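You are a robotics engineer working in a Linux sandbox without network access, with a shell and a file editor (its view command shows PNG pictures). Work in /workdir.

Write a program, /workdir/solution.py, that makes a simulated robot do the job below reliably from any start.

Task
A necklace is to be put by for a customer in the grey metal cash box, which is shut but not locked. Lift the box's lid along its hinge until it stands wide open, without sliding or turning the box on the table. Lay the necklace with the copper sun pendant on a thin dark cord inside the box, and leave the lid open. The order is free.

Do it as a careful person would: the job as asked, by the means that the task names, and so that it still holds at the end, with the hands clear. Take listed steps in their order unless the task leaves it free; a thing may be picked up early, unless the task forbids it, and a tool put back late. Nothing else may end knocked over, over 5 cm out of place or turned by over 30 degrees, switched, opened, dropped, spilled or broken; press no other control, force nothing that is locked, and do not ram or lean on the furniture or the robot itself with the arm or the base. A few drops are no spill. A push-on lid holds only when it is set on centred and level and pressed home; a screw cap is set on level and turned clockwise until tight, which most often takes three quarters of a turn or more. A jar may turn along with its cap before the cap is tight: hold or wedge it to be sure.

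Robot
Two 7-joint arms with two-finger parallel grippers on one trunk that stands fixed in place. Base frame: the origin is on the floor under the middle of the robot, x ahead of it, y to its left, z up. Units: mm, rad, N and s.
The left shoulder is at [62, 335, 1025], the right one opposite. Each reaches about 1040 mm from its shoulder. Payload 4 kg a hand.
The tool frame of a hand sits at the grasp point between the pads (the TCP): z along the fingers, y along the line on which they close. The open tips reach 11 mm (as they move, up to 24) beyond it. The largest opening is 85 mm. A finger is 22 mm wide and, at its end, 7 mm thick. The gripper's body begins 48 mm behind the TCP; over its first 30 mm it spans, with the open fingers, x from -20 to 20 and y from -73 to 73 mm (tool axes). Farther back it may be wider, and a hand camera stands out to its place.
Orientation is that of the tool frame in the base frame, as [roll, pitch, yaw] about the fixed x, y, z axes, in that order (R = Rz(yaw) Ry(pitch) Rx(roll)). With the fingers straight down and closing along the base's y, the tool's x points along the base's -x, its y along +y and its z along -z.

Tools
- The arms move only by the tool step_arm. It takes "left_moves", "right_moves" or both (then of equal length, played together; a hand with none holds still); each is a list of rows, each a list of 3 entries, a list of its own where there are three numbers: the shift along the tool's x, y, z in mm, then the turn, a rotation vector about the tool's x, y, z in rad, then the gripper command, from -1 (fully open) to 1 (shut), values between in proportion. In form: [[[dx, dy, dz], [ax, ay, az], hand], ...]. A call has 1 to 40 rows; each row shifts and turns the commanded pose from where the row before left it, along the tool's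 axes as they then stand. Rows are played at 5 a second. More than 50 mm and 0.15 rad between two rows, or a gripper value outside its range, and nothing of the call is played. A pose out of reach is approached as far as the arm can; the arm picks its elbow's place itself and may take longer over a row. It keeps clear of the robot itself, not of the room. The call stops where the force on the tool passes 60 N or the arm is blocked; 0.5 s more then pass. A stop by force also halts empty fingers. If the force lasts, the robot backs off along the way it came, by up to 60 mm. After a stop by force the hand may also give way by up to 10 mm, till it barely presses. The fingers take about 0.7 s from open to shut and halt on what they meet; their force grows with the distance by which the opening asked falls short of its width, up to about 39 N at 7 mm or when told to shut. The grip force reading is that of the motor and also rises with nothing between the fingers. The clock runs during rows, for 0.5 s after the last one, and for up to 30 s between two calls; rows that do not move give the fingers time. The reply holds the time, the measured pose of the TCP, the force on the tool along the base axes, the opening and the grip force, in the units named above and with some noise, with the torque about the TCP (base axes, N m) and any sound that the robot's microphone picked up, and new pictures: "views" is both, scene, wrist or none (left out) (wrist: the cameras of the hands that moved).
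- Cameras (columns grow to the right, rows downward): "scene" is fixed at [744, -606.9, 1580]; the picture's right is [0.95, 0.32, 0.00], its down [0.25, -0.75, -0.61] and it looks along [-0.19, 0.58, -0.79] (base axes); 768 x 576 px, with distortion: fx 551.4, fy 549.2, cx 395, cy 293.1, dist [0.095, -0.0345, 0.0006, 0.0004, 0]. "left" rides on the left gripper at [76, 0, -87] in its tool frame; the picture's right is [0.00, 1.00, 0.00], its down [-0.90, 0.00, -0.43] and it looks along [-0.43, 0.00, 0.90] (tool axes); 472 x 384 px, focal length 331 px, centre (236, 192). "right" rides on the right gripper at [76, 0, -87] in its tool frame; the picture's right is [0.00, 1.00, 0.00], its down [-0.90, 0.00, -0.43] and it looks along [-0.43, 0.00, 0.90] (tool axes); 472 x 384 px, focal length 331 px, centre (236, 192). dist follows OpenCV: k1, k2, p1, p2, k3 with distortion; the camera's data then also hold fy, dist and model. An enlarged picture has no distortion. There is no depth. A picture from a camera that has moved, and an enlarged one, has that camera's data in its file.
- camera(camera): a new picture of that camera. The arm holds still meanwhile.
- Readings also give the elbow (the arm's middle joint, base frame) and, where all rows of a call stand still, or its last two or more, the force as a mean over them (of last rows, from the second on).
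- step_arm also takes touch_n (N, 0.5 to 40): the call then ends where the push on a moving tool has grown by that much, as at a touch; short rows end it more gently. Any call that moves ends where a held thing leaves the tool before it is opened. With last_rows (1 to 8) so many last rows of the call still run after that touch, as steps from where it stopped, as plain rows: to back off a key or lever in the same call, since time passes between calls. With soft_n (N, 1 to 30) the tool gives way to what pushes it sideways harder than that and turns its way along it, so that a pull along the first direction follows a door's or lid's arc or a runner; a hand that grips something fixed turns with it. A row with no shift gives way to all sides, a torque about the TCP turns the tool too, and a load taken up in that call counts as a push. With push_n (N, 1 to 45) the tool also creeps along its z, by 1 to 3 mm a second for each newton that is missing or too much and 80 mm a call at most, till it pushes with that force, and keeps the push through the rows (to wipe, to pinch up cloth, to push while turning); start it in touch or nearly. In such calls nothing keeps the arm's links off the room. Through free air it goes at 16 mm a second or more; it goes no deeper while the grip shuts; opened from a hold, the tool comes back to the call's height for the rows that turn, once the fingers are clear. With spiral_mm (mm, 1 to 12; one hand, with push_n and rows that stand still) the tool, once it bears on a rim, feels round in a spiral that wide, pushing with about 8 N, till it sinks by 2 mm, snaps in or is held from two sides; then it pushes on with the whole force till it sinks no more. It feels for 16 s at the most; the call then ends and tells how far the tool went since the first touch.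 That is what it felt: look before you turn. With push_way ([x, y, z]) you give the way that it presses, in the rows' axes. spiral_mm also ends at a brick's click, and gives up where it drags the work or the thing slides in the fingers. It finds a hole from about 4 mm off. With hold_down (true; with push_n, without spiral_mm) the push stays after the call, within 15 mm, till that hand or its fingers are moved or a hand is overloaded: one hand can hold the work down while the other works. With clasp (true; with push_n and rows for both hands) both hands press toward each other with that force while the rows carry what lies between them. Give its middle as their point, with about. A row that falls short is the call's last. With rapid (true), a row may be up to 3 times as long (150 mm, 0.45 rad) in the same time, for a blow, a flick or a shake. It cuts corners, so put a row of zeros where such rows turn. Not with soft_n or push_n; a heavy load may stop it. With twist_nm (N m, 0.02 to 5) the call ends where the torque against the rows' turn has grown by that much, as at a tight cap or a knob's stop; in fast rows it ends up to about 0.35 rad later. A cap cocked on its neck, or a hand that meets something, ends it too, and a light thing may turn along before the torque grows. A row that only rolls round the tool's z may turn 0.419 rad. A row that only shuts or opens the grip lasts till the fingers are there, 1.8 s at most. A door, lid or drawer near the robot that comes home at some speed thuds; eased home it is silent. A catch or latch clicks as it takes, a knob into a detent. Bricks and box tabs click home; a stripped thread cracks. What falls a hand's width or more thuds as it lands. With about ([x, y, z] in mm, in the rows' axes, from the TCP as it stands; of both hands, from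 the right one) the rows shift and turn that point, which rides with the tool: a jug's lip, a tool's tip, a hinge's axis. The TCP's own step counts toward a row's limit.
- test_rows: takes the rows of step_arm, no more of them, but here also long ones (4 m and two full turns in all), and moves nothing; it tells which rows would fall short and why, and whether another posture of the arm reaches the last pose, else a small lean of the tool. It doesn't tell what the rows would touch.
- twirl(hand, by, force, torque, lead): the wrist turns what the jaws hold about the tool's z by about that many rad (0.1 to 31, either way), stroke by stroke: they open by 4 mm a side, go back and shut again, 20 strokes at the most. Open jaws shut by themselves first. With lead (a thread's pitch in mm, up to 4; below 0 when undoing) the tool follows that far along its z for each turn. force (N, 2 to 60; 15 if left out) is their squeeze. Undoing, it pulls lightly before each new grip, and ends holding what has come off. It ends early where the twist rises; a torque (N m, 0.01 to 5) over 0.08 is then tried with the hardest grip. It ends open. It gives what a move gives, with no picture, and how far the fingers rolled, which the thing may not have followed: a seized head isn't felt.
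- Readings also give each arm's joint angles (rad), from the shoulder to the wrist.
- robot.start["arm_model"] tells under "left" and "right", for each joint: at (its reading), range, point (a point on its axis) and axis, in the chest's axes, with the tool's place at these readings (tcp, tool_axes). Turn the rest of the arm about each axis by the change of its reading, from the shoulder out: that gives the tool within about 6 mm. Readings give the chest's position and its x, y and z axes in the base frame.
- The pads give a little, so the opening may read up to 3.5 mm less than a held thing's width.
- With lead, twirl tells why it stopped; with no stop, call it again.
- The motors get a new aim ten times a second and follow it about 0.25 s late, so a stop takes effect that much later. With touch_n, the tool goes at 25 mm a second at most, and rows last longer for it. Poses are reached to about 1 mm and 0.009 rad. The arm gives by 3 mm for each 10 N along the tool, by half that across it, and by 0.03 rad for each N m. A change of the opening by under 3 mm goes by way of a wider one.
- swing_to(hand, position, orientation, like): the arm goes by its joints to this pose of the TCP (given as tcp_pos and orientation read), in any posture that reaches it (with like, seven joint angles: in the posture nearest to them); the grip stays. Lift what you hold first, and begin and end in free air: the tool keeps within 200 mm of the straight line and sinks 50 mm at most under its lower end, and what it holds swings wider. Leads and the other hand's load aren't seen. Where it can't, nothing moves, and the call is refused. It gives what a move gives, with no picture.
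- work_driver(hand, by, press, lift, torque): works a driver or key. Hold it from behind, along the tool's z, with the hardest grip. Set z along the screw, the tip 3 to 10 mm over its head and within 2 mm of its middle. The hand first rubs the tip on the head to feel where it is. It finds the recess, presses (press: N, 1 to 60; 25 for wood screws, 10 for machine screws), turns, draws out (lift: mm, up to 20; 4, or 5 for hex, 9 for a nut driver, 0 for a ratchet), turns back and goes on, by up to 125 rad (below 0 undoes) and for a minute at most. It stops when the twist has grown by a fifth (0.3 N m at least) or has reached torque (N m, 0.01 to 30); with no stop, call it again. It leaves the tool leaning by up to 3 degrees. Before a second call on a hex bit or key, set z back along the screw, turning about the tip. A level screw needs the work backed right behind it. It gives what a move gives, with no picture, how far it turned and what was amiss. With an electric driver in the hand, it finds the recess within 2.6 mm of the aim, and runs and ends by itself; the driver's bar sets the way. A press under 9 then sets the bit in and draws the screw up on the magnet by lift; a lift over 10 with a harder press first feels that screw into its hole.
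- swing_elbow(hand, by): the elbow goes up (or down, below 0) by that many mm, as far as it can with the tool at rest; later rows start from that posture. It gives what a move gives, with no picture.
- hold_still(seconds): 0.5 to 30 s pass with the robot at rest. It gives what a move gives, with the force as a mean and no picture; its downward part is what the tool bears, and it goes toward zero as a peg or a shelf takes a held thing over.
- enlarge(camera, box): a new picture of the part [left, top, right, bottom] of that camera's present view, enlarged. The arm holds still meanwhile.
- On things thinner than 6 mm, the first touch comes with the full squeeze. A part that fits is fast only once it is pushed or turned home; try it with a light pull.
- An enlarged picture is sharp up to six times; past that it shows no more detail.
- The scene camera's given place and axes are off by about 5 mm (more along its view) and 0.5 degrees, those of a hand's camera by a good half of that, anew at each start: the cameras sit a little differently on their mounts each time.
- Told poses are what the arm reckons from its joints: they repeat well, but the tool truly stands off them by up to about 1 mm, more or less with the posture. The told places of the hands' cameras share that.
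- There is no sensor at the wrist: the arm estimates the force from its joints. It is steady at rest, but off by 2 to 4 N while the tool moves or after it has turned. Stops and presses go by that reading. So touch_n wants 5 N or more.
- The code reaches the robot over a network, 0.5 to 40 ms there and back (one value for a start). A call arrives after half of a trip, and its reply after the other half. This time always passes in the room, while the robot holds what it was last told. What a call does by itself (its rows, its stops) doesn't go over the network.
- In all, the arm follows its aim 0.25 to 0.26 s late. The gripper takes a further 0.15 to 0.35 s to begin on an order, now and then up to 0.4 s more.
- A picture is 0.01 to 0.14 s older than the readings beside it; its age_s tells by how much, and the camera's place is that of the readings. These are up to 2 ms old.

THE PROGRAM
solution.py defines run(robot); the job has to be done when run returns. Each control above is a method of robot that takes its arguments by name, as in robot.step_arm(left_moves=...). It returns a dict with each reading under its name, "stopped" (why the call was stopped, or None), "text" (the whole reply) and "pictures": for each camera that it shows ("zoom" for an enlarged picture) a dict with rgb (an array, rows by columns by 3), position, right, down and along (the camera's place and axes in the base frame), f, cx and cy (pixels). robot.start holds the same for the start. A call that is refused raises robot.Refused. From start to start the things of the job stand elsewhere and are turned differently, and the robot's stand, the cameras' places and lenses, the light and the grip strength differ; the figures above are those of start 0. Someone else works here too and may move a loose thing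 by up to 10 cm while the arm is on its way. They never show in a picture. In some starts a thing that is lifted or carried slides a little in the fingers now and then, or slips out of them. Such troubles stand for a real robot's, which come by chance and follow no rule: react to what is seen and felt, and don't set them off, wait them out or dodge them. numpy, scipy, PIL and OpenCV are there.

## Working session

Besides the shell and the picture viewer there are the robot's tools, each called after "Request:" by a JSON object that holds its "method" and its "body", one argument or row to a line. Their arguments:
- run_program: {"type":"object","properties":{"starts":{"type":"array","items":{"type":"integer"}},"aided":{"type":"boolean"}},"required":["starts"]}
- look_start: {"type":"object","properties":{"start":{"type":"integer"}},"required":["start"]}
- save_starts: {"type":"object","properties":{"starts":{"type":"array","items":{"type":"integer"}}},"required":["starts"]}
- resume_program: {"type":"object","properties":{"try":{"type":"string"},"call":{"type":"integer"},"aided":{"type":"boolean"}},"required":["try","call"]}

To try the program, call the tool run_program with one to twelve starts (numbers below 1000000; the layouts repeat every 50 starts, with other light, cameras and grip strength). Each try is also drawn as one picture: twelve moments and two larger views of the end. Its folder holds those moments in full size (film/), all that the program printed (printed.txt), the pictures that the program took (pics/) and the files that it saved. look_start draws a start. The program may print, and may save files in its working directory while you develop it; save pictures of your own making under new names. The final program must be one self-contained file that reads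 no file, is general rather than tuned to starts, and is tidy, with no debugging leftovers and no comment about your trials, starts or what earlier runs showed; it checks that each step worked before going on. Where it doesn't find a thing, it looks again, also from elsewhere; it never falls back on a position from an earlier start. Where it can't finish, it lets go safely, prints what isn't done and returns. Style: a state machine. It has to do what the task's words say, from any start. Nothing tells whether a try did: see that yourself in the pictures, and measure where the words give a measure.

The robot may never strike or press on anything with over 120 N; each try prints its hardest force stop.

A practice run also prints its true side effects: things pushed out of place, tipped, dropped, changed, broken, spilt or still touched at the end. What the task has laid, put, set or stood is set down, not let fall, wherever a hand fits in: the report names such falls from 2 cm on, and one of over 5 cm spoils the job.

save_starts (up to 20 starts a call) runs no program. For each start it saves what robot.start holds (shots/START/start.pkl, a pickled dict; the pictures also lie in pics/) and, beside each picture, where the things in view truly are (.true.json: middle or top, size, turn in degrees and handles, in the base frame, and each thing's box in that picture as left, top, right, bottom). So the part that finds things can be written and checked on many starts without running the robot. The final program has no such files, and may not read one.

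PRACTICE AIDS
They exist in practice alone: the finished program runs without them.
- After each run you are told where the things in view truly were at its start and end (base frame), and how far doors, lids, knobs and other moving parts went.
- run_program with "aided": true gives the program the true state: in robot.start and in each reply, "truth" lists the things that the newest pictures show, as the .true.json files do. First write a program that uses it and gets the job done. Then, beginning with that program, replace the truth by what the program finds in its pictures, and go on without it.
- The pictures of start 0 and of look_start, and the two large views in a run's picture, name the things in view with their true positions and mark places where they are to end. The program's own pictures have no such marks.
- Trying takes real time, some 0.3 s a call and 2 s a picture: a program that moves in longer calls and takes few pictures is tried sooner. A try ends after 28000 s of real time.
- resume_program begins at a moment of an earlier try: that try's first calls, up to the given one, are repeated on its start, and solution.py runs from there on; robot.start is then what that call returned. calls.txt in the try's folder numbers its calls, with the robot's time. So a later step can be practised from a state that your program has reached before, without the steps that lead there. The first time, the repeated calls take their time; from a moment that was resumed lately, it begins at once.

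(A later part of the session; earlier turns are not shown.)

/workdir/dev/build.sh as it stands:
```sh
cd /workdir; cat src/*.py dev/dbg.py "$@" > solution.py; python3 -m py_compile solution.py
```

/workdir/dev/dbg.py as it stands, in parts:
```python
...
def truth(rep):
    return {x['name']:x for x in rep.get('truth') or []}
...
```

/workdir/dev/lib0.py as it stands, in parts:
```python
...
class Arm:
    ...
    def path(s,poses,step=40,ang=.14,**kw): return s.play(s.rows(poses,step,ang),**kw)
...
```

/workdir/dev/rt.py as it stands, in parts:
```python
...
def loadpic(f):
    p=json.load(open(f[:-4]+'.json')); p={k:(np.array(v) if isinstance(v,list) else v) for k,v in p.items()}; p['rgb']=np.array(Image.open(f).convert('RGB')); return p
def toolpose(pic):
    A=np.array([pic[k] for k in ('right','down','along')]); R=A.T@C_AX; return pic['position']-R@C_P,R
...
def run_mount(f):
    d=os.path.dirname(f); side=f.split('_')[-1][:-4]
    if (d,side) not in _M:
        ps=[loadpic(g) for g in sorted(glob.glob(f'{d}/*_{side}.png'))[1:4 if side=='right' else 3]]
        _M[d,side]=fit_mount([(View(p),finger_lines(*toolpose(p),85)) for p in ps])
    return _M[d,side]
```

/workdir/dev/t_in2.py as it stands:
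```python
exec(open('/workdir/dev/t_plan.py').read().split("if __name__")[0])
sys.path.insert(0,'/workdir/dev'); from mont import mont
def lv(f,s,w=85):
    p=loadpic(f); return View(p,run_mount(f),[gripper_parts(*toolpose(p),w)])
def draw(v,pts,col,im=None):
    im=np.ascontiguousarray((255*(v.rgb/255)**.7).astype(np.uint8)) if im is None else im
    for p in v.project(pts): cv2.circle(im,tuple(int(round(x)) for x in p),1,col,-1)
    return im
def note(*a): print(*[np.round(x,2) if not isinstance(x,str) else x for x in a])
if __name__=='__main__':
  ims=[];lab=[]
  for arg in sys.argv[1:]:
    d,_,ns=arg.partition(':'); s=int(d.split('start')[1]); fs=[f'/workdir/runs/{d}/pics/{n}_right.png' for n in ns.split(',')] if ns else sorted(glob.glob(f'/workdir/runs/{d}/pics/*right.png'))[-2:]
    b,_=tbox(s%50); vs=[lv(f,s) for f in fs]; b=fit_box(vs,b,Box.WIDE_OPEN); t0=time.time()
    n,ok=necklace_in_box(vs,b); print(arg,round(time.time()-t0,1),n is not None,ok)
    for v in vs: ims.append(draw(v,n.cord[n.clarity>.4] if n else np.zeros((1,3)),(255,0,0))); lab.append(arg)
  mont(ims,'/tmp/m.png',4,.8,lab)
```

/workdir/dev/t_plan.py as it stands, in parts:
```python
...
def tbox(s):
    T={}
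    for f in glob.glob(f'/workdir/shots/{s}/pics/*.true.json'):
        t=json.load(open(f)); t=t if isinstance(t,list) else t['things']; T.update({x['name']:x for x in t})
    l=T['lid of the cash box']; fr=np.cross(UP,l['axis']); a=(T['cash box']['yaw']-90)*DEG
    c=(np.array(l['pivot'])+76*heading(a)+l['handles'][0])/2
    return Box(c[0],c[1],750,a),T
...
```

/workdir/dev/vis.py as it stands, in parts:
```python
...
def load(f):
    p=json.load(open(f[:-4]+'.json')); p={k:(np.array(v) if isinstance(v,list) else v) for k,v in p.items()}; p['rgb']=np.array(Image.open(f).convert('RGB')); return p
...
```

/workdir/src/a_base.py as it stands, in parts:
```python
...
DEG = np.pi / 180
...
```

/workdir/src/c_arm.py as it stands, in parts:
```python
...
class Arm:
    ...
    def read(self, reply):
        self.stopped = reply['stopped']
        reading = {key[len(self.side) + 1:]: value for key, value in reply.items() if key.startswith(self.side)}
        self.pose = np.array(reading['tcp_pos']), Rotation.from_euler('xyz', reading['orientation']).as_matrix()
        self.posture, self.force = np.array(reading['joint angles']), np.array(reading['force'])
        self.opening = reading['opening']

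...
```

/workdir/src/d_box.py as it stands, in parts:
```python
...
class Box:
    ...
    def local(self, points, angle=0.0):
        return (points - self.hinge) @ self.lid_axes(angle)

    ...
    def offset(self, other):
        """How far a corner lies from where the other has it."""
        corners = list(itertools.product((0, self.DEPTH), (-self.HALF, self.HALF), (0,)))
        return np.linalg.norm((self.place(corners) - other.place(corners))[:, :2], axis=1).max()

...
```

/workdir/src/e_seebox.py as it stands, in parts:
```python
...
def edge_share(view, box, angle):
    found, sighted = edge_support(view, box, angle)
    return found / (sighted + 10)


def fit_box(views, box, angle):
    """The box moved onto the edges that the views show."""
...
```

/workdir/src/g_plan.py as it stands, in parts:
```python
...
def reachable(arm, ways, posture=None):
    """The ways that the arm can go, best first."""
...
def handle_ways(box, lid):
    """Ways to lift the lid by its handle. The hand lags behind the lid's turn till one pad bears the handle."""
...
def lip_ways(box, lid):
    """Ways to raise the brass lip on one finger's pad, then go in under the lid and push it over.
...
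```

View /tmp/m.png

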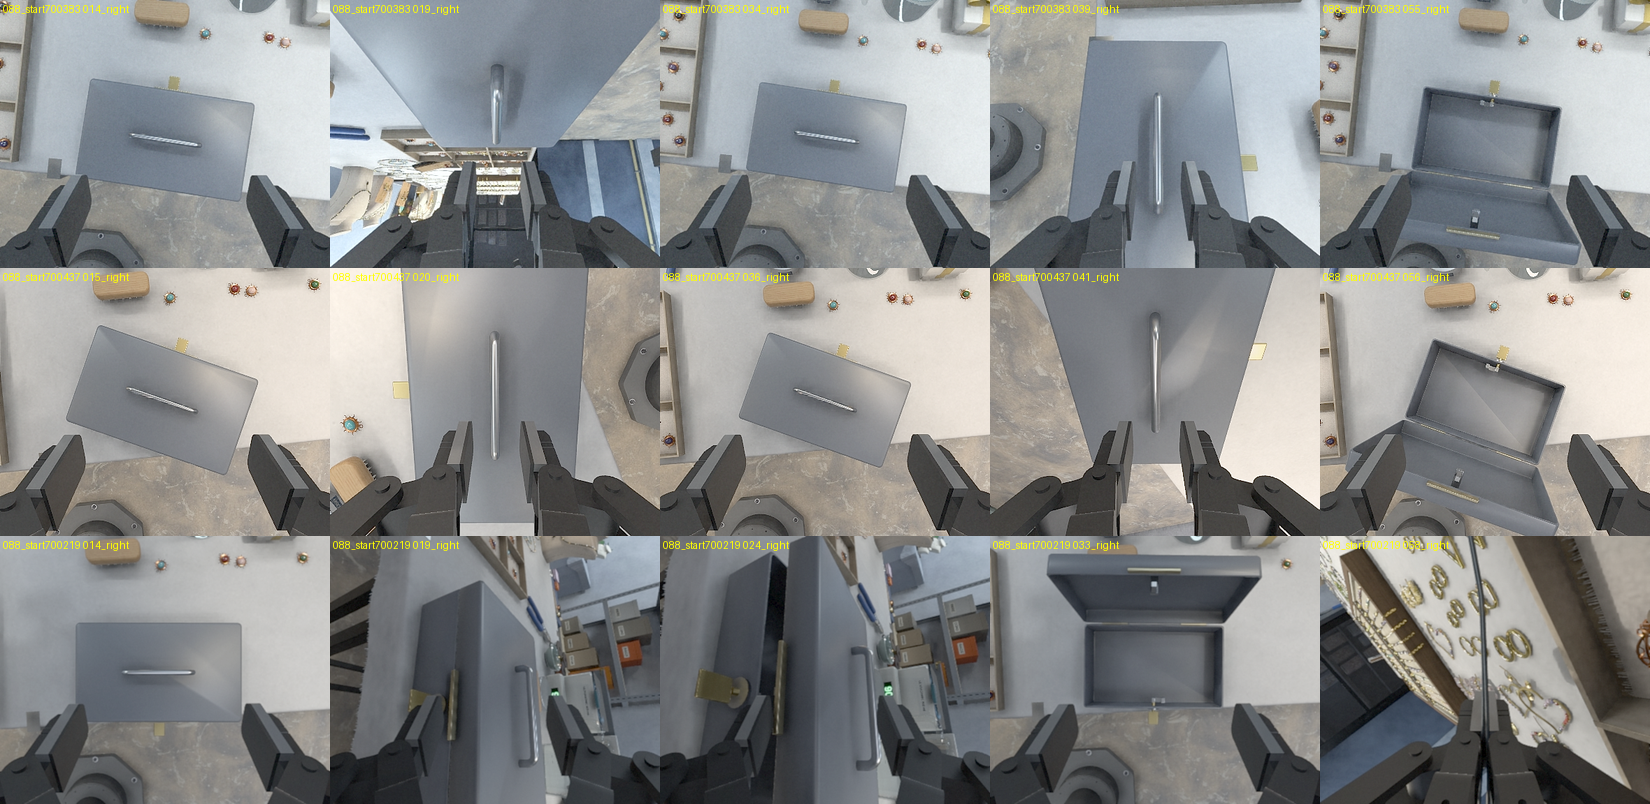

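```bash
cd /workdir; python3 - <<'E'
import glob,os
for d in sorted(glob.glob('runs/0[5-8]*')):
    fs=sorted(os.path.basename(f) for f in glob.glob(d+'/pics/*.png'))
    z=[f for f in fs if 'zoom' in f]
    if not z: continue
    n=len([f for f in fs if 'right' in f and '004'<f<z[0]])
    if n>4: print(d,n,open(d+'/printed.txt').read()[:100].replace('\n','|'))
E
cat > dev/x12.py <<'E'
def run(robot):
    s=robot.start
    print({k:s[k] for k in s if k.startswith('right') and 'joint' not in k}, s['text'][-200:])
    t=truth(robot.camera(camera='scene'))
    robot.camera(camera='right')
    for k,v in t.items():
        if k in('cash box','lid of the cash box'): print(v)
E
sh dev/build.sh dev/x12.py
```

```text
runs/052_start124 8    box [680.7, -289.8, 750.1, 1.5] 0.0 0.93|   near handle 0.25 0.0 -0.33 0.0|approach_lid: the box 
runs/052_start126 7    box [660.1, -300.0, 751.3, 3.1] 0.0 0.93|   near lip 1.95 0.23 -0.1 0.04|approach_lid: the box is
runs/057_start60007 8    box [799.1, -504.9, 750.0, 1.6] 0.0 0.26|   box [754.7, -295.0, 750.6, 3.4] 0.0 0.82|   near lip 
runs/064_start220033 5 
runs/064_start280012 5 approach_lid: the box is not where it was|
runs/067_start280012 5 approach_lid: the box is not where it was|
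runs/067_start330019 7 find_box: the box stands 10 mm from where it was|
runs/075_start49 5 approach_lid: the box is not where it was|
runs/081_start690023 5 approach_lid: the box is not where it was|
runs/088_start700383 5 lean 32 roll 0 held:805 3.5:805 7:762 20:762 shed:762|
runs/088_start700437 5 lean 24 roll 0 held:813 3.5:813 7:762 20:762 shed:762|
```

Request:
{"method": "resume_program", "body": {
  "try": "088_start700437",
  "call": 21,
  "aided": true
}}

```text
start 700437: the program ran to its end; ended at 36 s after 2 calls; force stops 0; side effects: cash box lid is still touched; picture: runs/089_start700437/film.png
truly, at the start (base frame, mm): lid of the cash box middle [689.0, -390.0, 828.0], turned to -0.0 degrees (shut 0.0, open 100.0); copper sun necklace middle [741.0, 234.0, 753.0], turned -90.0 degrees; cash box middle [692.0, -392.0, 777.0], turned 65.0 degrees; turquoise shell pendant middle [630.0, 32.0, 757.0], turned -90.0 degrees; malachite sun pendant middle [635.0, -22.0, 758.0], turned -90.0 degrees; lapis sun pendant middle [635.0, -77.0, 758.0], turned -90.0 degrees; drop charm middle [627.0, 63.0, 756.0], turned -90.0 degrees; dolphin charm middle [636.0, 53.0, 756.0], turned -90.0 degrees; green stone pendant middle [631.0, 85.0, 759.0], turned -90.0 degrees; linen liner middle [652.0, -52.0, 754.0], turned -90.0 degrees; shell charm middle [652.0, 48.0, 756.0], turned -90.0 degrees; linen liner middle [652.0, 50.0, 753.0], turned -90.0 degrees; cash box key middle [756.0, -414.0, 785.0], turned to 90.0 degrees (shut 0.0, open 90.0); seahorse charm middle [659.0, 58.0, 758.0], turned -90.0 degrees; copper sun charm middle [666.0, 36.0, 758.0], turned -90.0 degrees; fish bead middle [676.0, 12.0, 757.0], turned -90.0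 degrees
truly, at the end (base frame, mm): lid of the cash box middle [662.0, -378.0, 868.0], turned to 35.3 degrees (shut 0.0, open 100.0); copper sun necklace middle [741.0, 234.0, 753.0], turned -90.0 degrees; open cash box top [686.0, -389.0, 753.0], turned 65.0 degrees; cash box middle [690.0, -391.0, 777.0], turned 65.0 degrees; cash box key middle [754.0, -413.0, 785.0], turned to 90.0 degrees (shut 0.0, open 90.0); turquoise wrapped pendant middle [872.0, -422.0, 754.0], turned -90.0 degrees; jewellery brush middle [890.0, -340.0, 767.0], turned -90.0 degrees; rose quartz earring middle [693.0, 355.0, 754.0], turned -90.0 degrees; wire heart earring middle [683.0, 303.0, 752.0], turned -90.0 degrees; large hoop earring middle [742.0, 337.0, 751.0], turned -90.0 degrees; large hoop earring middle [740.0, 313.0, 751.0], turned -90.0 degrees; wire heart earring middle [684.0, 268.0, 753.0], turned -90.0 degrees; fluted hoop earring middle [636.0, 360.0, 751.0], turned -90.0 degrees; rose quartz earring middle [686.0, 409.0, 754.0], turned -90.0 degrees; beaded ring earring middle [633.0, 305.0, 752.0], turned -90.0 degrees; oval hoop earring middle [738.0, 278.0, 752.0], turned -90.0 degrees
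truly, parts that move: lid of the cash box turns from 0 (shut) to 100 (open) degrees: -0 at the start, -0 to 35.3 on the way, 35.3 at the end; cash box key turns from 0 (shut) to 90 (open) degrees: 90 at the start, 90 to 90 on the way, 90 at the end
{'right_tcp_pos': [652.1, -369.2, 904.2], 'right_orientation': [-3.138, -0.257, -2.007], 'right_force': [1.6, -2.6, -10.1], 'right_torque': [0.42, 0.11, -0.23], 'right_opening': 8.1, 'right_grasp_force': 23.5, 'right_elbow': [394.1, -399.1, 1271.0]} 94.1, -399.1, 1271.0]
right joints allow a turn about the tool's z of: [4.189, -2.443]
chest position: [0.1, -0.2, 1024.9]
chest axes: [[1.0, 0.0, -0.0002], [0.0, 1.0, 0.0001], [0.0002, -0.0001, 1.0]]
{'name': 'lid of the cash box', 'centre': [662.0, -378.0, 868.0], 'handles': [[650.0, -372.0, 885.0], [730.0, -409.0, 898.0]], 'moves': 'turns', 'axis': [-0.42, -0.91, 0.0], 'pivot': [617.0, -357.0, 806.0], 'now': 35.3, 'shut_open': [0.0, 100.0]}
{'name': 'cash box', 'centre': [690.0, -391.0, 777.0], 'size': [250.0, 159.0, 55.0], 'yaw': 65.0, 'tilt': 0, 'foot_top_z': [750.0, 805.0]}
```

Request:
{"method": "resume_program", "body": {
  "try": "088_start700437",
  "call": 22,
  "aided": true
}}

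```text
start 700437: the program ran to its end; ended at 37 s after 2 calls; force stops 0; side effects: none; picture: runs/090_start700437/film.png
truly, at the start (base frame, mm): lid of the cash box middle [689.0, -390.0, 828.0], turned to -0.0 degrees (shut 0.0, open 100.0); copper sun necklace middle [741.0, 234.0, 753.0], turned -90.0 degrees; cash box middle [692.0, -392.0, 777.0], turned 65.0 degrees; turquoise shell pendant middle [630.0, 32.0, 757.0], turned -90.0 degrees; malachite sun pendant middle [635.0, -22.0, 758.0], turned -90.0 degrees; lapis sun pendant middle [635.0, -77.0, 758.0], turned -90.0 degrees; drop charm middle [627.0, 63.0, 756.0], turned -90.0 degrees; dolphin charm middle [636.0, 53.0, 756.0], turned -90.0 degrees; green stone pendant middle [631.0, 85.0, 759.0], turned -90.0 degrees; linen liner middle [652.0, -52.0, 754.0], turned -90.0 degrees; shell charm middle [652.0, 48.0, 756.0], turned -90.0 degrees; linen liner middle [652.0, 50.0, 753.0], turned -90.0 degrees; cash box key middle [756.0, -414.0, 785.0], turned to 90.0 degrees (shut 0.0, open 90.0); seahorse charm middle [659.0, 58.0, 758.0], turned -90.0 degrees; copper sun charm middle [666.0, 36.0, 758.0], turned -90.0 degrees; fish bead middle [676.0, 12.0, 757.0], turned -90.0 degrees
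truly, at the end (base frame, mm): lid of the cash box middle [669.0, -381.0, 861.0], turned to 28.1 degrees (shut 0.0, open 100.0); copper sun necklace middle [741.0, 234.0, 753.0], turned -90.0 degrees; open cash box top [686.0, -389.0, 753.0], turned 65.0 degrees; cash box middle [690.0, -391.0, 777.0], turned 65.0 degrees; cash box key middle [754.0, -412.0, 785.0], turned to 90.0 degrees (shut 0.0, open 90.0); turquoise wrapped pendant middle [872.0, -422.0, 754.0], turned -90.0 degrees; jewellery brush middle [890.0, -340.0, 767.0], turned -90.0 degrees; rose quartz earring middle [693.0, 355.0, 754.0], turned -90.0 degrees; wire heart earring middle [683.0, 303.0, 752.0], turned -90.0 degrees; large hoop earring middle [742.0, 337.0, 751.0], turned -90.0 degrees; large hoop earring middle [740.0, 313.0, 751.0], turned -90.0 degrees; wire heart earring middle [684.0, 268.0, 753.0], turned -90.0 degrees; fluted hoop earring middle [636.0, 360.0, 751.0], turned -90.0 degrees; rose quartz earring middle [686.0, 409.0, 754.0], turned -90.0 degrees; beaded ring earring middle [633.0, 305.0, 752.0], turned -90.0 degrees; oval hoop earring middle [738.0, 278.0, 752.0], turned -90.0 degrees
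truly, parts that move: lid of the cash box turns from 0 (shut) to 100 (open) degrees: -0 at the start, -0 to 35.3 on the way, 28.1 at the end; cash box key turns from 0 (shut) to 90 (open) degrees: 90 at the start, 90 to 90 on the way, 90 at the end
{'right_tcp_pos': [654.4, -370.2, 908.2], 'right_orientation': [-3.128, -0.255, -2.012], 'right_force': [5.0, -4.5, 2.2], 'right_mean force': [4.12, -4.08, -0.63], 'right_torque': [0.13, 0.13, -0.16], 'right_opening': 15.2, 'right_grasp_force': 1.9, 'right_elbow': [392.8, -398.9, 1272.9]} ght_elbow: [392.8, -398.9, 1272.9]
right joints allow a turn about the tool's z of: [4.189, -2.443]
chest position: [-0.1, -0.1, 1024.9]
chest axes: [[1.0, 0.0, 0.0], [0.0, 1.0, 0.0], [0.0, 0.0, 1.0]]
{'name': 'lid of the cash box', 'centre': [669.0, -381.0, 861.0], 'handles': [[659.0, -376.0, 880.0], [739.0, -413.0, 882.0]], 'moves': 'turns', 'axis': [-0.42, -0.91, 0.0], 'pivot': [617.0, -357.0, 805.0], 'now': 28.1, 'shut_open': [0.0, 100.0]}
{'name': 'cash box', 'centre': [690.0, -391.0, 777.0], 'size': [250.0, 159.0, 55.0], 'yaw': 65.0, 'tilt': 0, 'foot_top_z': [750.0, 805.0]}
```

```bash
cd /workdir; cat src/d_box.py | sed -n 1,75p
```

```text
# ---------------------------------------------------------------- the cash box

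TABLE = 750.0              # the height of its top
WORK_MIDDLE, WORK_RADIUS = (750, -200), 480        # a circle round all the table that the right hand can work on
EDGE_RADIUS = 2.0          # of the box's rounded edges


class Box:
    """The cash box. Its own axes start at the hinge's middle and run to the front, along the hinge and up."""

    DEPTH, HALF, WALL, LID, FLOOR = 151.0, 125.0, 55.0, 25.5, 3.0
    BAR = np.array([76.0, 0.0, 44.0])
    LIP = [(155, along, 5) for along in range(-24, 25, 2)]
    WIDE_OPEN = 100 * DEG

    def __init__(self, x, y, table, facing):
        self.values = np.array([x, y, table, facing])
        self.middle, self.table, self.facing = self.values[:3], table, facing
        self.axes = rotation(UP * facing)
        self.hinge = self.middle + self.axes @ [-76, 0, self.WALL]

    def lid_axes(self, angle):
        return self.axes @ rotation(-LEFT * angle)

    def place(self, points, angle=0.0):
        """Points of the box, or of its lid at that angle, in the base frame."""
        return self.hinge + np.asarray(points, float) @ self.lid_axes(angle).T

    def local(self, points, angle=0.0):
        return (points - self.hinge) @ self.lid_axes(angle)

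    def turned_round(self):
        return Box(*self.values + [0, 0, 0, np.pi])

    def beyond_walls(self, points):
        """How far outside of the box the points lie, seen from above; below zero inside."""
        return (np.abs((points - self.middle) @ self.axes)[..., :2] - [self.DEPTH / 2, self.HALF]).max(-1)

    def offset(self, other):
        """How far a corner lies from where the other has it."""
        corners = list(itertools.product((0, self.DEPTH), (-self.HALF, self.HALF), (0,)))
        return np.linalg.norm((self.place(corners) - other.place(corners))[:, :2], axis=1).max()

    def carried(self, poses, other):
        """Poses that were planned at the other box, moved along to this one."""
        return [(self.place(other.local(position)), self.axes @ other.axes.T @ tool) for position, tool in poses]

    def clearance(self, points, angle):
        """The distance of each point from the walls and from the lid at that angle."""
        def outside(local, low, high):
            beyond = np.maximum(np.array(low) - local, local - high)
            return np.linalg.norm(np.maximum(beyond, 0), axis=1) + np.minimum(beyond.max(1), 0)

        local = self.local(points)
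        walls = np.hypot(outside(local[:, :2], (1, -self.HALF), (self.DEPTH, self.HALF)), np.maximum(local[:, 2], 0))
        lid = outside(self.local(points, angle), (1, -self.HALF, 0), (self.DEPTH, self.HALF, self.LID))
        return np.minimum(walls, lid)
```

```bash
cd /workdir; sed -n 60,200p src/d_box.py; cat src/e_seebox.py; cat dev/t_near.py | cut -c1-240
```

```text
def box_blocks(angle):
    """The box as blocks: (lid angle, lowest corner, highest corner)."""
    low, high = np.array([1, -Box.HALF, -Box.WALL]), np.array([Box.DEPTH, Box.HALF, Box.LID])
    if angle < 2 * DEG:
        return [(0.0, low, high)]
    return [(0.0, low, high * [1, 1, 0]), (angle, low * [1, 1, 0], high)]


def in_sight(view, box, angle, points):
    """Which points neither the box nor a gripper hides."""
    seen = (sample(view.free, view.project(points)) > 0.99) & (view.depth(points) > 30)
    for tilt, low, high in box_blocks(angle):
        eye = box.local(view.position, tilt)
        rays = box.local(points, tilt) - eye + 1e-9
        near, far = (low + 1.5 - eye) / rays, (high - 1.5 - eye) / rays
        enter, leave = np.minimum(near, far).max(1), np.maximum(near, far).min(1)
        seen &= ~((enter < leave) & (enter < 1) & (leave > 0))
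    return seen


def box_edges(view, box, angle):
    """Visible points of the box's edges in its own axes, their ways for edge_pixels, and their weights."""
    found = []
    for tilt, low, high in box_blocks(angle):
        eye = box.local(view.position, tilt)
        for along, signs in itertools.product(range(3), itertools.product((-1, 1), repeat=2)):
            out = np.insert(signs, along, 0)
            start = np.where(out > 0, high, low)
            facing = np.sum((eye - start) * out > 0)
            if facing:
                radius = EDGE_RADIUS if out[2] == 0 or start[2] > 1 else 0.0
                start = start - out * radius * (1 if facing == 1 else 0.3)
                run = np.eye(3)[along]
                ends = box.place([start + 5 * run, start + run * (high - low - 5)], tilt)
                line = (*ends, radius if facing == 1 else 0, box.lid_axes(tilt) @ out)
                points, ways = view.outline([line], 5.0)
                found.append(np.column_stack([points, ways, np.full(len(points), 1.0 if facing == 1 else 0.4)]))
    found = np.vstack(found)
    found = found[in_sight(view, box, angle, found[:, :3])]
    return box.local(found[:, :3]), found[:, 3:9], found[:, 9]


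def edge_support(view, box, angle):
    """How much of the box's edges shows as a step in the picture, and how much of them is in sight."""
    local, ways, weights = box_edges(view, box, angle)
    if not len(local):
        return np.zeros(2)
    strength = view.find_edges(*view.edge_pixels(box.place(local), ways), 2)[1]
    return np.array([weights @ np.clip(strength / 0.1 - 0.3, 0, 1), weights.sum()])


def edge_share(view, box, angle):
    found, sighted = edge_support(view, box, angle)
    return found / (sighted + 10)


def fit_box(views, box, angle):
    """The box moved onto the edges that the views show."""
    first = np.array([*box.middle[:2], TABLE, box.facing])
    for reach in (10, 5, 2.5):
        marks = []
        for view in views:
            local, ways, weights = box_edges(view, box, angle)
            if len(local):
                pixels, normals = view.edge_pixels(box.place(local), ways)
                edges, strength = view.find_edges(pixels, normals, reach)
                marks.append((view, local, edges, normals, weights * np.clip(strength / 0.2 - 0.15, 0, 1)))

        def misfit(values):
            terms = [(values - first) / [30, 30, 0.5, 0.3]]
            for view, local, edges, normals, weights in marks:
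                off = ((view.project(Box(*values).place(local)) - edges) * normals).sum(1)
                terms.append(weights * off / np.sqrt(1 + (3 * off / reach) ** 2) ** 0.8)
            return np.concatenate(terms)

        box = Box(*least_squares(misfit, box.values, x_scale=[1, 1, 1, 0.01], max_nfev=12).x)
    return box


def box_guesses(views, height, middle=WORK_MIDDLE, reach=WORK_RADIUS, count=6):
    """Likely poses of the box within reach of the point, by its outline in the views laid flat at that height."""
    cell, size = 2.5, round((reach + 140) / 1.25)
    offsets = (np.arange(size) - size / 2) * cell
    flat = middle + np.dstack(np.meshgrid(offsets, offsets))
    layers = []
    for view in views:
        pixels = view.project(np.dstack([flat, np.full((size, size), TABLE + height)]))
        shade = cv2.GaussianBlur(sample(view.log, pixels).mean(2), (0, 0), 1.0)
        free = cv2.erode(sample(view.free, pixels), np.ones((5, 5), np.uint8))
        layers.append((*np.gradient(shade)[::-1], free))
    bare = sum(free * (0.5 - np.tanh(np.hypot(dx, dy) / 0.03)) for dx, dy, free in layers)
    deep, long, guesses = round(75 / cell), round(Box.HALF / cell), []
    for facing in np.arange(0, 180, 3):
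        turn = cv2.getRotationMatrix2D((size / 2, size / 2), float(facing), 1)

        def summed(image, width, height):
            return cv2.blur(cv2.warpAffine(image.astype(np.float32), turn, (size, size)), (width, height))

        def steps(normal):
            return sum(free * (np.tanh(np.abs(dx * normal[0] + dy * normal[1]) / 0.04) - 0.35)
                       for dx, dy, free in layers)

        sides = summed(steps(heading(facing * DEG)), 3, 2 * long + 1)
        ends = summed(steps(heading((facing + 90) * DEG)), 2 * deep + 1, 3)
        score = (np.roll(sides, deep, 1) + np.roll(sides, -deep, 1)
                 + 0.7 * (np.roll(ends, long, 0) + np.roll(ends, -long, 0))
                 + 4 * summed(bare, 2 * deep - 7, 2 * long - 7))
        score[np.hypot(*np.meshgrid(offsets, offsets)) > reach] = -9
        for _ in range(3):
            row, column = np.unravel_index(score.argmax(), score.shape)
            place = middle + rotation(UP * facing * DEG)[:2, :2] @ [offsets[column], offsets[row]]
            guesses.append((score[row, column], Box(*place, TABLE, facing * DEG)))
            cv2.circle(score, (int(column), int(row)), 6, -9.0, -1)
    chosen = []
    for _, box in sorted(guesses, key=lambda guess: -guess[0]):
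        if len(chosen) < count and all(box.offset(other) > 14 for other in chosen):
            chosen.append(box)
    return chosen


def brass_evidence(view, box):
    """How well the brass key, lip and hinges of the shut box show where this pose has them."""
    parts = [([(r, a, -16) for r in (170, 174, 178) for a in (-4, 0, 4)], 24, 1.0), (Box.LIP, 62, 0.6)]
    parts += [([(-1, side * 66 + a, 0) for a in range(-12, 13, 3)], 40, 0.3) for side in (-1, 1)]
    total = 0.0
    for points, aside, weight in parts:
        rows = [box.place(points + LEFT * shift) for shift in (0, -aside, aside)]
        seen = np.all([in_sight(view, box, 0, row) for row in rows], 0)
        here, left, right = (sample(view.yellow, view.project(row)) for row in rows)
        total += weight * np.mean(seen * (np.clip((here - np.maximum(left, right)) / 0.15, 0, 1) - 0.3))
    return total


def lip_contrast(view, box, angle):
    """How much yellower the lip of a lid at about that angle shows than what is above and below it."""
    yellow = np.array([sample(view.yellow, view.project(box.place(Box.LIP, angle + 0.6 * DEG * k))).mean()
                       for k in range(-9, 10)])
    return (yellow[6:-6] - np.maximum(yellow[:-12], yellow[12:])).max()


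def lid_angle(view, box):
    """The angle at which the lid's edges show best. A lid that is less than half open falls shut."""
    angles = np.append(0, np.arange(46, 101, 1.5)) * DEG
    return angles[np.argmax([edge_support(view, box, angle) @ [1, -0.5] for angle in angles])]


def see_box(view, known):
    """The box that best explains the view, its lid's angle, and the share of its edges that were found."""
    def best(guesses):
        boxes = [(fit_box([view], guess, angle), angle) for guess, angle in guesses]
        box = max(boxes, key=lambda fit: edge_support(view, *fit) @ [1, -0.6])[0]
        angle = lid_angle(view, box) if known else 0.0
        return box, angle, edge_share(view, box, angle)

    guesses = [(known, angle) for angle in (Box.WIDE_OPEN, lid_angle(view, known))] if known else []
    box, angle, share = best(guesses) if known else (None, 0.0, 0.0)
    if share < 0.7:
        guesses += [(guess, 0.0) for guess in box_guesses([view], Box.WALL + Box.LID - 1)]
        for guess in box_guesses([view], Box.WALL, known.middle[:2], 120, 16) if known else []:
            guesses.append((min(guess, guess.turned_round(), key=known.offset), Box.WIDE_OPEN))
        box, angle, share = best(guesses)
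    if angle == 0:
        lead = brass_evidence(view, box) - brass_evidence(view, box.turned_round())
        box, share = box if lead > 0 else box.turned_round(), min(share, 0.5 + abs(lead) / 2)
    return box, angle, share
exec(open('/workdir/dev/t_in2.py').read().split("\nif __name__=='__main__':\n  ims")[0])
import re
from multiprocessing import Pool
def one(d):
    txt=open(d+'/printed.txt').read(); b=Box(*eval(re.search(r'box (\[.*?\])',txt).group(1))); kind=re.search(r'near (\w+)',txt).group(1)
    fs=sorted(glob.glob(d+'/pics/*right.png')); b=Box(*b.middle,tbox(int(d.split('start')[1])%50)[0].facing)
    k=[i for i,f in enumerate(fs) if json.load(open(f[:-4]+'.json'))['position'][2]<1080 and i>2][0]
    top=lv(fs[k-1],0); v=lv(fs[k],0,26 if kind=='handle' else 60); b=fit_box([top],b,0)
    f=fit_box([v,top],b,0); out=[]
    for r in (12,25,50,90):
        for a in range(0,360,45):
            g=Box(*(b.middle+r*b.axes@heading(a*DEG)),b.facing); top.position+=g.middle-b.middle
            h=fit_box([v,top],g,0); top.position-=g.middle-b.middle
            if h.offset(g)<=6: out.append((round(edge_share(v,h,0),2),round(brass_evidence(v,h),2),r,a))
    return f"{d.split('/')[-1]} {kind} true {edge_share(v,f,0):.2f} {brass_evidence(v,f):.2f} | {sorted(out)[::-1][:3]} | {max(out,key=lambda o:o[1])}".replace('np.float64','')
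with Pool(4) as p: print('\n'.join(p.map(one,sorted(glob.glob('/workdir/runs/04[57]_*')))))
```

```bash
cd /workdir; cat dev/rt.py | cut -c1-220; cat dev/t_plan.py | sed -n 1,20p | cut -c1-220; cat > dev/t_fit.py <<'E'
exec(open('/workdir/dev/t_in2.py').read().split("\nif __name__=='__main__':\n  ims")[0])
from multiprocessing import Pool
def files(d):
    fs=sorted(glob.glob(d+'/pics/*right.png'))
    k=[i for i,f in enumerate(fs) if json.load(open(f[:-4]+'.json'))['position'][2]<1080 and i>2][0]
    return fs,k
def one(d):
  try:
    fs,k=files(d); T=tbox(int(d.split('start')[1])%50)[0]
    top=lv(fs[k-1],0); p=toolpose(loadpic(fs[k])); kind='lip' if T.local(p[0])[0]>150 else 'handle'
    v=lv(fs[k],0,26 if kind=='handle' else 60); b=fit_box([top],T,0); f=fit_box([v,top],b,0)
    e=lambda b:np.append((b.middle-T.middle)@T.axes,((b.facing-T.facing+np.pi)%(2*np.pi)-np.pi)/DEG)
    return d.split('/')[-1],kind,e(b),e(f),run_mount(fs[k]),edge_share(v,f,0),f.offset(b)
  except Exception as x: return None
if __name__=='__main__':
    ds={}
    for d in sorted(glob.glob('/workdir/runs/0[5-9]*')):
        if os.path.exists(d+'/pics/004_scene.png') and len(glob.glob(d+'/pics/*right.png'))>7: ds[d.split('start')[1]]=d
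    with Pool(4) as p: R=[r for r in p.map(one,list(ds.values())) if r]
    pickle.dump(R,open('/tmp/fit.pkl','wb')); np.set_printoptions(precision=1,suppress=True,linewidth=200)
    for kind in('handle','lip'):
        for i in (2,3):
            E=np.array([r[i] for r in R if r[1]==kind and abs(r[2]).max()<12]); print(kind,i,len(E),E.mean(0),E.std(0),E.min(0),E.max(0))
    for r in R:
        if abs(r[3][:3]).max()>2.2 or r[6]>4 or r[5]<.45 and r[1]=='handle': print(r[0],r[1],r[2],r[3],r[4]*[1,1,1,57,57,57],round(r[5],2),round(r[6],1))
E
time python3 dev/t_fit.py
```

```text
import json,glob,pickle,time,sys,os
exec(''.join(open(f).read() for f in sorted(glob.glob('/workdir/src/*.py'))))
from PIL import Image
np.set_printoptions(suppress=True,precision=2,linewidth=170)
C_AX=np.array([[0,1,0],[-.9025,0,-.4307],[-.4307,0,.9025]]); C_P=np.array([76.5,0,-86.5])
def loadpic(f):
    p=json.load(open(f[:-4]+'.json')); p={k:(np.array(v) if isinstance(v,list) else v) for k,v in p.items()}; p['rgb']=np.array(Image.open(f).convert('RGB')); return p
def toolpose(pic):
    A=np.array([pic[k] for k in ('right','down','along')]); R=A.T@C_AX; return pic['position']-R@C_P,R
def show_ortho(v,x0,x1,y0,y1,z,res,grid=10):
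    X,Y=np.meshgrid(np.arange(x0,x1,res),np.arange(y1,y0,-res))
    im=np.ascontiguousarray(sample(v.rgb,v.project(np.stack([X,Y,X*0+z],-1))).astype(np.uint8))
    if grid:
        for x in range(int(np.ceil(x0/grid))*grid,int(x1),grid):
            for y in range(int(np.ceil(y0/grid))*grid,int(y1),grid): cv2.circle(im,(int((x-x0)/res),int((y1-y)/res)),1,(0,255,255),-1)
            if x%(2*grid)==0: cv2.putText(im,str(x),(int((x-x0)/res)-12,10),0,.4,(255,255,0))
        for y in range(int(np.ceil(y0/grid))*grid,int(y1),grid): cv2.putText(im,str(y),(0,int((y1-y)/res)+4),0,.4,(255,255,0))
    return im
def start_mount(s,side):
    d=pickle.load(open(f'/workdir/shots/{s}/start.pkl','rb'))
    R=Rotation.from_euler('xyz',d[side+'_orientation']).as_matrix();p=np.array(d[side+'_tcp_pos'])
    return fit_mount([(View(d['pictures'][side]),finger_lines(p,R,d[side+'_opening']))])
def note(*a): pass
_M={}
def run_mount(f):
    d=os.path.dirname(f); side=f.split('_')[-1][:-4]
    if (d,side) not in _M:
        ps=[loadpic(g) for g in sorted(glob.glob(f'{d}/*_{side}.png'))[1:4 if side=='right' else 3]]
        _M[d,side]=fit_mount([(View(p),finger_lines(*toolpose(p),85)) for p in ps])
    return _M[d,side]
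exec(open('/workdir/dev/rt.py').read())
class FA(Arm):
    def __init__(s,d,side): s.chain=Chain(d,side); s.side=side
def tbox(s):
    T={}
    for f in glob.glob(f'/workdir/shots/{s}/pics/*.true.json'):
        t=json.load(open(f)); t=t if isinstance(t,list) else t['things']; T.update({x['name']:x for x in t})
    l=T['lid of the cash box']; fr=np.cross(UP,l['axis']); a=(T['cash box']['yaw']-90)*DEG
    c=(np.array(l['pivot'])+76*heading(a)+l['handles'][0])/2
    return Box(c[0],c[1],750,a),T
if __name__=='__main__':
  for s in range(30):
    d=pickle.load(open(f'/workdir/shots/{s}/start.pkl','rb')); R=FA(d,'right')
    b,T=tbox(s); t0=time.time()
    W=reachable(R,[*handle_ways(b),*lip_ways(b)])
    P=np.array(T['copper sun necklace']['centre'])-[691,284,753]+[640,277,808]
    K=reachable(R,list(taking_ways(R,P,heading(-8*DEG),750)))
    print(s,b.middle[:2].round(),round(b.facing/DEG),sum(w.name=='handle' for w in W),sum(w.name=='lip' for w in W),[(w.name,round(w.rank,2),(b.axes.T@w.poses[1][1][:,2]).round(2).tolist()) for w in W[:1]],len(K),K and (
handle 2 30 [-0.1 -0.2 -0.3 -0.1] [1.1 1.  0.6 0.3] [-2.5 -2.3 -2.2 -0.7] [1.8 2.1 0.6 0.4]
handle 3 30 [-0.2 -0.3  0.1 -0.1] [0.9 1.  0.8 0.3] [-2.4 -2.4 -3.  -0.8] [1.5 2.  1.9 0.5]
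lip 2 42 [-0.2 -0.  -0.1  0. ] [1.  0.9 0.5 0.4] [-2.3 -1.7 -1.4 -0.8] [1.6 2.  0.9 0.6]
lip 3 42 [-0.3 -0.1  0.5  0. ] [0.9 1.  0.7 0.4] [-2.2 -1.8 -1.  -0.7] [1.4 1.9 2.3 0.6]
062_start110010 lip [-0.5 -1.3  0.2 -0.6] [-0.9 -1.8  2.3 -0.6] [-1.4 -2.2 -2.6  0.   0.   0.2] 0.6 0.7
067_start290014 handle [-2.5 -2.3 -0.4  0.1] [-2.2 -2.4 -0.3  0.3] [-2.1 -1.8  1.9 -0.  -0.1 -0. ] 0.86 0.6
081_start650000 handle [-2.4 -0.4 -2.2 -0.3] [-2.4 -0.4 -3.  -0.3] [ 1.8 -2.2  6.2  0.   0.  -0. ] 0.9 0.1
081_start690023 handle [-2.3 -0.6 -1.5 -0.4] [-1.2 -2.4  1.9 -0.3] [ 1.5  0.8  7.3  0.   0.  -0. ] 0.78 2.4
088_start700328 lip [-2.3  0.1  0.2  0.3] [-2.2  0.1  0.1  0.4] [-1.   3.1  0.2 -0.1 -0.  -0.1] 0.75 0.2
real	0m13.703s
user	0m23.121s
sys	0m1.894s
```

```bash
cd /workdir; python3 - <<'E'
import pickle,numpy as np
np.set_printoptions(precision=1,suppress=True,linewidth=200)
R=pickle.load(open('/tmp/fit.pkl','rb'))
for r in R:
    if r[0][:3] in('088','081','075'): print(r[0],r[1],r[2],r[3],r[4]*[1,1,1,57,57,57],round(r[5],2),round(r[6],1))
E
ls runs | wc -l; ls runs | cut -c1-3 | uniq -c | tail -42 | awk '{printf "%s:%s ",$2,$1}'; ls runs/071*/pics | head -5
```

```text
081_start650000 handle [-2.4 -0.4 -2.2 -0.3] [-2.4 -0.4 -3.  -0.3] [ 1.8 -2.2  6.2  0.   0.  -0. ] 0.9 0.1
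081_start660004 handle [ 0.8  1.2  0.5 -0.1] [0.  1.3 0.6 0.3] [-2.5  0.4 -2.4 -0.  -0.  -0. ] 0.78 1.8
081_start670011 handle [ 0.5 -1.1 -0.3  0.1] [ 0.1 -1.3  0.2 -0.1] [ 0.3  0.8 -2.9 -0.   0.  -0.1] 0.89 0.8
081_start680012 handle [-0.2 -1.5 -0.6  0.1] [-0.2 -1.4 -0.3  0. ] [ 0.7  1.5 -0.4  0.   0.   0.1] 0.81 0.1
081_start690023 handle [-2.3 -0.6 -1.5 -0.4] [-1.2 -2.4  1.9 -0.3] [ 1.5  0.8  7.3  0.   0.  -0. ] 0.78 2.4
088_start700001 lip [-0.2 -1.  -0.  -0.2] [-0.  -1.1 -0.3 -0.2] [-3.3 -0.5 -1.6  0.   0.1  0.5] 0.74 0.3
088_start700056 handle [ 0.1 -0.6  0.   0.3] [ 0.5 -0.5  0.6  0.2] [-2.1 -0.3 -1.1 -0.   0.  -0. ] 0.88 0.6
088_start700110 lip [ 0.2 -0.2 -0.5 -0.6] [ 0.  -0.4 -0.1 -0.7] [ 2.5 -0.6 -3.8  0.   0.  -0.1] 0.85 0.5
088_start700164 handle [ 0.7 -0.1  0.2 -0.1] [ 0.7 -0.2  0.5 -0.1] [ 1.6 -0.3  5.4  0.   0.  -0. ] 0.79 0.1
088_start700219 lip [ 1.6  0.3 -0.6  0.4] [1.4 0.7 0.4 0.3] [ 0.3  0.8 -4.9 -0.   0.   0.2] 0.66 0.7
088_start700274 handle [ 0.3 -0.4  0.6 -0.6] [ 0.1 -0.5  1.  -0.7] [-0.1 -2.1  2.6  0.   0.  -0.1] 0.82 0.5
088_start700328 lip [-2.3  0.1  0.2  0.3] [-2.2  0.1  0.1  0.4] [-1.   3.1  0.2 -0.1 -0.  -0.1] 0.75 0.2
245
049:1 050:1 051:1 052:2 053:1 054:2 055:12 056:1 057:1 058:1 059:1 060:1 061:1 062:9 063:10 064:10 065:1 066:1 067:7 068:1 069:4 070:3 071:12 072:7 073:10 074:12 075:10 076:1 077:1 078:1 079:1 080:1 081:10 082:1 083:1 084:1 085:1 086:1 087:1 088:12 089:1 090:1 runs/071_start330019/pics:
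000_left.json
000_left.png
000_right.json
000_right.png
```

```bash
cd /workdir; python3 - <<'E'
import re
s=open('dev/t_fit.py').read()
s=s.replace("  except Exception as x: return None","  except Exception as x: print(d[-16:],repr(x)[:60]); return None")
open('dev/t_fit.py','w').write(s)
E
python3 dev/t_fit.py | grep -v handle | grep -v lip | cut -d' ' -f2- | sort | uniq -c; ls shots | tr '\n' ' '
```

```text
     39 KeyError('lid of the cash box')
0 1 10 11 12 13 14 15 16 17 18 19 2 20 21 22 23 24 25 26 27 28 29 3 4 5 6 7 8 9 
```

Request:
{"method": "save_starts", "body": {
  "starts": [30,31,32,33,34,35,36,37,38,39,40,41,42,43,44,45,46,47,48,49]
}}

```text
shots/30: start.pkl, pics/000_scene.true.json, pics/000_right.true.json, pics/000_left.true.json
shots/31: start.pkl, pics/000_scene.true.json, pics/000_right.true.json, pics/000_left.true.json
shots/32: start.pkl, pics/000_scene.true.json, pics/000_right.true.json, pics/000_left.true.json
shots/33: start.pkl, pics/000_scene.true.json, pics/000_right.true.json, pics/000_left.true.json
shots/34: start.pkl, pics/000_scene.true.json, pics/000_right.true.json, pics/000_left.true.json
shots/35: start.pkl, pics/000_scene.true.json, pics/000_right.true.json, pics/000_left.true.json
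shots/36: start.pkl, pics/000_scene.true.json, pics/000_right.true.json, pics/000_left.true.json
shots/37: start.pkl, pics/000_scene.true.json, pics/000_right.true.json, pics/000_left.true.json
shots/38: start.pkl, pics/000_scene.true.json, pics/000_right.true.json, pics/000_left.true.json
shots/39: start.pkl, pics/000_scene.true.json, pics/000_right.true.json, pics/000_left.true.json
shots/40: start.pkl, pics/000_scene.true.json, pics/000_right.true.json, pics/000_left.true.json
shots/41: start.pkl, pics/000_scene.true.json, pics/000_right.true.json, pics/000_left.true.json
shots/42: start.pkl, pics/000_scene.true.json, pics/000_right.true.json, pics/000_left.true.json
shots/43: start.pkl, pics/000_scene.true.json, pics/000_right.true.json, pics/000_left.true.json
shots/44: start.pkl, pics/000_scene.true.json, pics/000_right.true.json, pics/000_left.true.json
shots/45: start.pkl, pics/000_scene.true.json, pics/000_right.true.json, pics/000_left.true.json
shots/46: start.pkl, pics/000_scene.true.json, pics/000_right.true.json, pics/000_left.true.json
shots/47: start.pkl, pics/000_scene.true.json, pics/000_right.true.json, pics/000_left.true.json
shots/48: start.pkl, pics/000_scene.true.json, pics/000_right.true.json, pics/000_left.true.json
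shots/49: start.pkl, pics/000_scene.true.json, pics/000_right.true.json, pics/000_left.true.json
```

```bash
cd /workdir; python3 dev/t_fit.py
```

```text
handle 2 52 [-0.  -0.1 -0.2 -0.1] [1.  0.9 0.6 0.3] [-2.5 -2.3 -2.2 -0.7] [1.8 2.1 2.1 0.4]
handle 3 52 [-0.1 -0.1  0.1 -0.1] [0.7 0.9 0.8 0.3] [-2.4 -2.4 -3.  -0.8] [1.5 2.  2.1 0.5]
lip 2 59 [-0.1 -0.1 -0.2  0. ] [1.  1.1 0.4 0.3] [-2.3 -3.1 -1.4 -0.8] [2.4 2.4 0.9 0.6]
lip 3 59 [-0.2 -0.1  0.5 -0. ] [0.9 1.1 0.6 0.3] [-2.3 -2.7 -1.  -0.7] [2.2 3.2 2.3 0.6]
062_start110010 lip [-0.5 -1.3  0.2 -0.6] [-0.9 -1.8  2.3 -0.6] [-1.4 -2.2 -2.6  0.   0.   0.2] 0.6 0.7
063_start35 lip [-2.1 -1.1 -0.4 -0.3] [-2.3 -1.2  0.2 -0.4] [-0.1 -0.8  3.   0.   0.1  0.3] 0.72 0.5
067_start290014 handle [-2.5 -2.3 -0.4  0.1] [-2.2 -2.4 -0.3  0.3] [-2.1 -1.8  1.9 -0.  -0.1 -0. ] 0.86 0.6
071_start380035 lip [ 1.3 -2.3  0.  -0.4] [ 1.  -2.4  1.  -0.3] [ 2.4 -0.4  1.6  0.   0.  -0.1] 0.78 0.6
081_start42 lip [ 0.9 -3.1 -0.6  0.6] [ 0.8 -2.7  0.6  0.5] [ 0.2  2.4 -4.6 -0.  -0.  -0.1] 0.62 0.5
075_start49 handle [-0.3 -0.1 -0.3  0.3] [-0.1  0.2  0.3  0.2] [-0.2  1.3 -3.1 -0.  -0.1 -0.3] 0.35 0.4
081_start650000 handle [-2.4 -0.4 -2.2 -0.3] [-2.4 -0.4 -3.  -0.3] [ 1.8 -2.2  6.2  0.   0.  -0. ] 0.9 0.1
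081_start690023 handle [-2.3 -0.6 -1.5 -0.4] [-1.2 -2.4  1.9 -0.3] [ 1.5  0.8  7.3  0.   0.  -0. ] 0.78 2.4
088_start700328 lip [-2.3  0.1  0.2  0.3] [-2.2  0.1  0.1  0.4] [-1.   3.1  0.2 -0.1 -0.  -0.1] 0.75 0.2
088_start700492 lip [ 2.4  2.4 -0.8  0.2] [2.2 3.2 1.  0.2] [-2.2 -1.3  0.4  0.  -0.1 -0.3] 0.72 0.9
```

```bash
cd /workdir; python3 - <<'E'
import pickle,numpy as np
np.set_printoptions(precision=1,suppress=True,linewidth=200)
R=pickle.load(open('/tmp/fit.pkl','rb'))
for r in R:
    if any(k in r[0] for k in('700383','700437','640048','220033','280012','330019')) or r[1]=='handle' and r[3][2]>1.: print(r[0],r[1],r[2],r[3],r[4]*[1,1,1,57,57,57],round(r[5],2),round(r[6],1))
E
cat > dev/t_h.py <<'E'
exec(open('/workdir/dev/t_fit.py').read().split("\nif __name__=='__main__':\n    ds")[0])
R=FA(pickle.load(open('/workdir/shots/0/start.pkl','rb')),'right')
for s in range(50):
    b,T=tbox(s); W=reachable(R,[*handle_ways(b,0),*lip_ways(b,0)])
    if W[0].name=='handle':
        z=b.axes.T@W[0].poses[1][1][:,2]
        print(s,round(b.facing/DEG),'fw',round(np.arctan2(-z[0],-z[2])/DEG),'aside',round(np.arcsin(z[1])/DEG),'rank',round(W[0].rank,1),'lip',[round(w.rank,1) for w in W if w.name=='lip'][:1], b.local(np.array(T['lid of the cash box']['handles'][0])).round(1), W[0].poses[10][0].round(1) if s in(37,33) else '')
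E
python3 dev/t_h.py | sed 's/np.float64//g'
```

```text
063_start32 handle [ 0.7 -1.3  2.1 -0.5] [ 0.3 -0.9  1.5 -0.5] [ 0.6 -0.6 -1.5  0.  -0.  -0.1] 0.88 0.6
067_start220033 handle [ 1.1 -0.4 -0.6 -0.1] [ 0.9 -0.7  0.8 -0.1] [ 0.   0.5 -1.7 -0.   0.   0.1] 0.87 0.4
067_start280012 handle [-1.3 -0.  -0.4 -0.1] [-1.1  0.  -0.3 -0.1] [-0.4 -2.7  6.1  0.   0.   0.2] 0.84 0.3
072_start330019 lip [ 1.2 -0.7 -0.3  0.5] [ 1.2 -0.7  0.1  0.6] [-1.6 -1.1 -0.9  0.   0.   0.1] 0.35 0.3
074_start580018 handle [0.6 1.4 0.5 0.4] [0.7 1.5 1.1 0.4] [ 1.4 -1.2 -0.2  0.   0.1  0.1] 0.86 0.2
081_start640048 handle [-1.2 -1.2 -0.5 -0.3] [-0.9 -1.1 -0.1 -0.3] [-2.2 -1.2  2.7  0.   0.   0.1] 0.89 0.3
081_start690023 handle [-2.3 -0.6 -1.5 -0.4] [-1.2 -2.4  1.9 -0.3] [ 1.5  0.8  7.3  0.   0.  -0. ] 0.78 2.4
088_start700274 handle [ 0.3 -0.4  0.6 -0.6] [ 0.1 -0.5  1.  -0.7] [-0.1 -2.1  2.6  0.   0.  -0.1] 0.82 0.5
088_start700383 handle [-0.7 -1.  -1.1 -0.2] [ 0.8  0.5  2.1 -0.1] [-2.2 -2.7 -3.1  0.   0.  -0.1] 0.86 2.3
088_start700437 handle [-0.2 -0.2  0.1  0.1] [-0.6 -0.1  0.3 -0. ] [-0.8  2.3  2.2 -0.   0.   0.1] 0.87 0.9
0 -2 fw 0 aside -30 rank 0.8 lip [] [76.  -0.2 44. ] 
2 -6 fw 0 aside -45 rank 1.1 lip [] [76.2 -0.  44. ] 
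3 -78 fw 15 aside 0 rank 0.0 lip [1.7] [75.9  0.1 44. ] 
4 -35 fw 0 aside -15 rank 0.6 lip [] [76.  -0.2 44. ] 
5 -46 fw 15 aside 0 rank 0.0 lip [] [76.2 -0.  44. ] 
6 0 fw 0 aside 45 rank 1.1 lip [] [76.   0.5 44. ] 
11 -12 fw 0 aside -45 rank 1.1 lip [] [75.9 -0.1 44. ] 
12 -101 fw 15 aside 45 rank 0.8 lip [1.2] [75.7  0.2 44. ] 
14 -263 fw 15 aside -45 rank 0.8 lip [1.2] [75.8 -0.1 44. ] 
18 29 fw 0 aside 0 rank 0.4 lip [] [76.1  0.6 44. ] 
20 -32 fw 0 aside 0 rank 1.3 lip [] [75.7 -0.  44. ] 
22 -257 fw 15 aside -30 rank 0.5 lip [1.2] [76. -0. 44.] 
23 18 fw 0 aside -45 rank 1.7 lip [] [75.8 -0.2 44. ] 
24 87 fw 15 aside -15 rank 0.2 lip [1.4] [76.1 -0.5 44. ] 
30 -15 fw 0 aside -30 rank 0.8 lip [] [75.8 -0.2 44. ] 
32 17 fw 0 aside 0 rank 1.1 lip [] [76.1 -0.2 44. ] 
33 -3 fw 0 aside 45 rank 1.1 lip [] [76.1 -0.  44. ] [ 679.9 -278.6  901.5]
34 0 fw 0 aside 45 rank 1.1 lip [] [76.  0. 44.] 
37 -25 fw 0 aside -15 rank 0.6 lip [] [76.   0.1 44. ] [ 653.  -369.3  902.8]
38 -15 fw 0 aside -15 rank 1.9 lip [] [75.8 -0.2 44. ] 
43 -14 fw 0 aside -45 rank 1.1 lip [] [76.1  0.2 44. ] 
44 12 fw 0 aside 15 rank 0.6 lip [] [75.9  0.1 44. ] 
45 -266 fw 15 aside -30 rank 0.5 lip [1.4] [76.1 -0.2 44. ] 
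46 16 fw 0 aside 0 rank 1.9 lip [] [76.  0. 44.] 
48 4 fw 0 aside 45 rank 1.1 lip [] [76.1 -0.2 44. ] 
49 17 fw 0 aside 30 rank 1.3 lip [] [76.3  0.3 44. ] 
```

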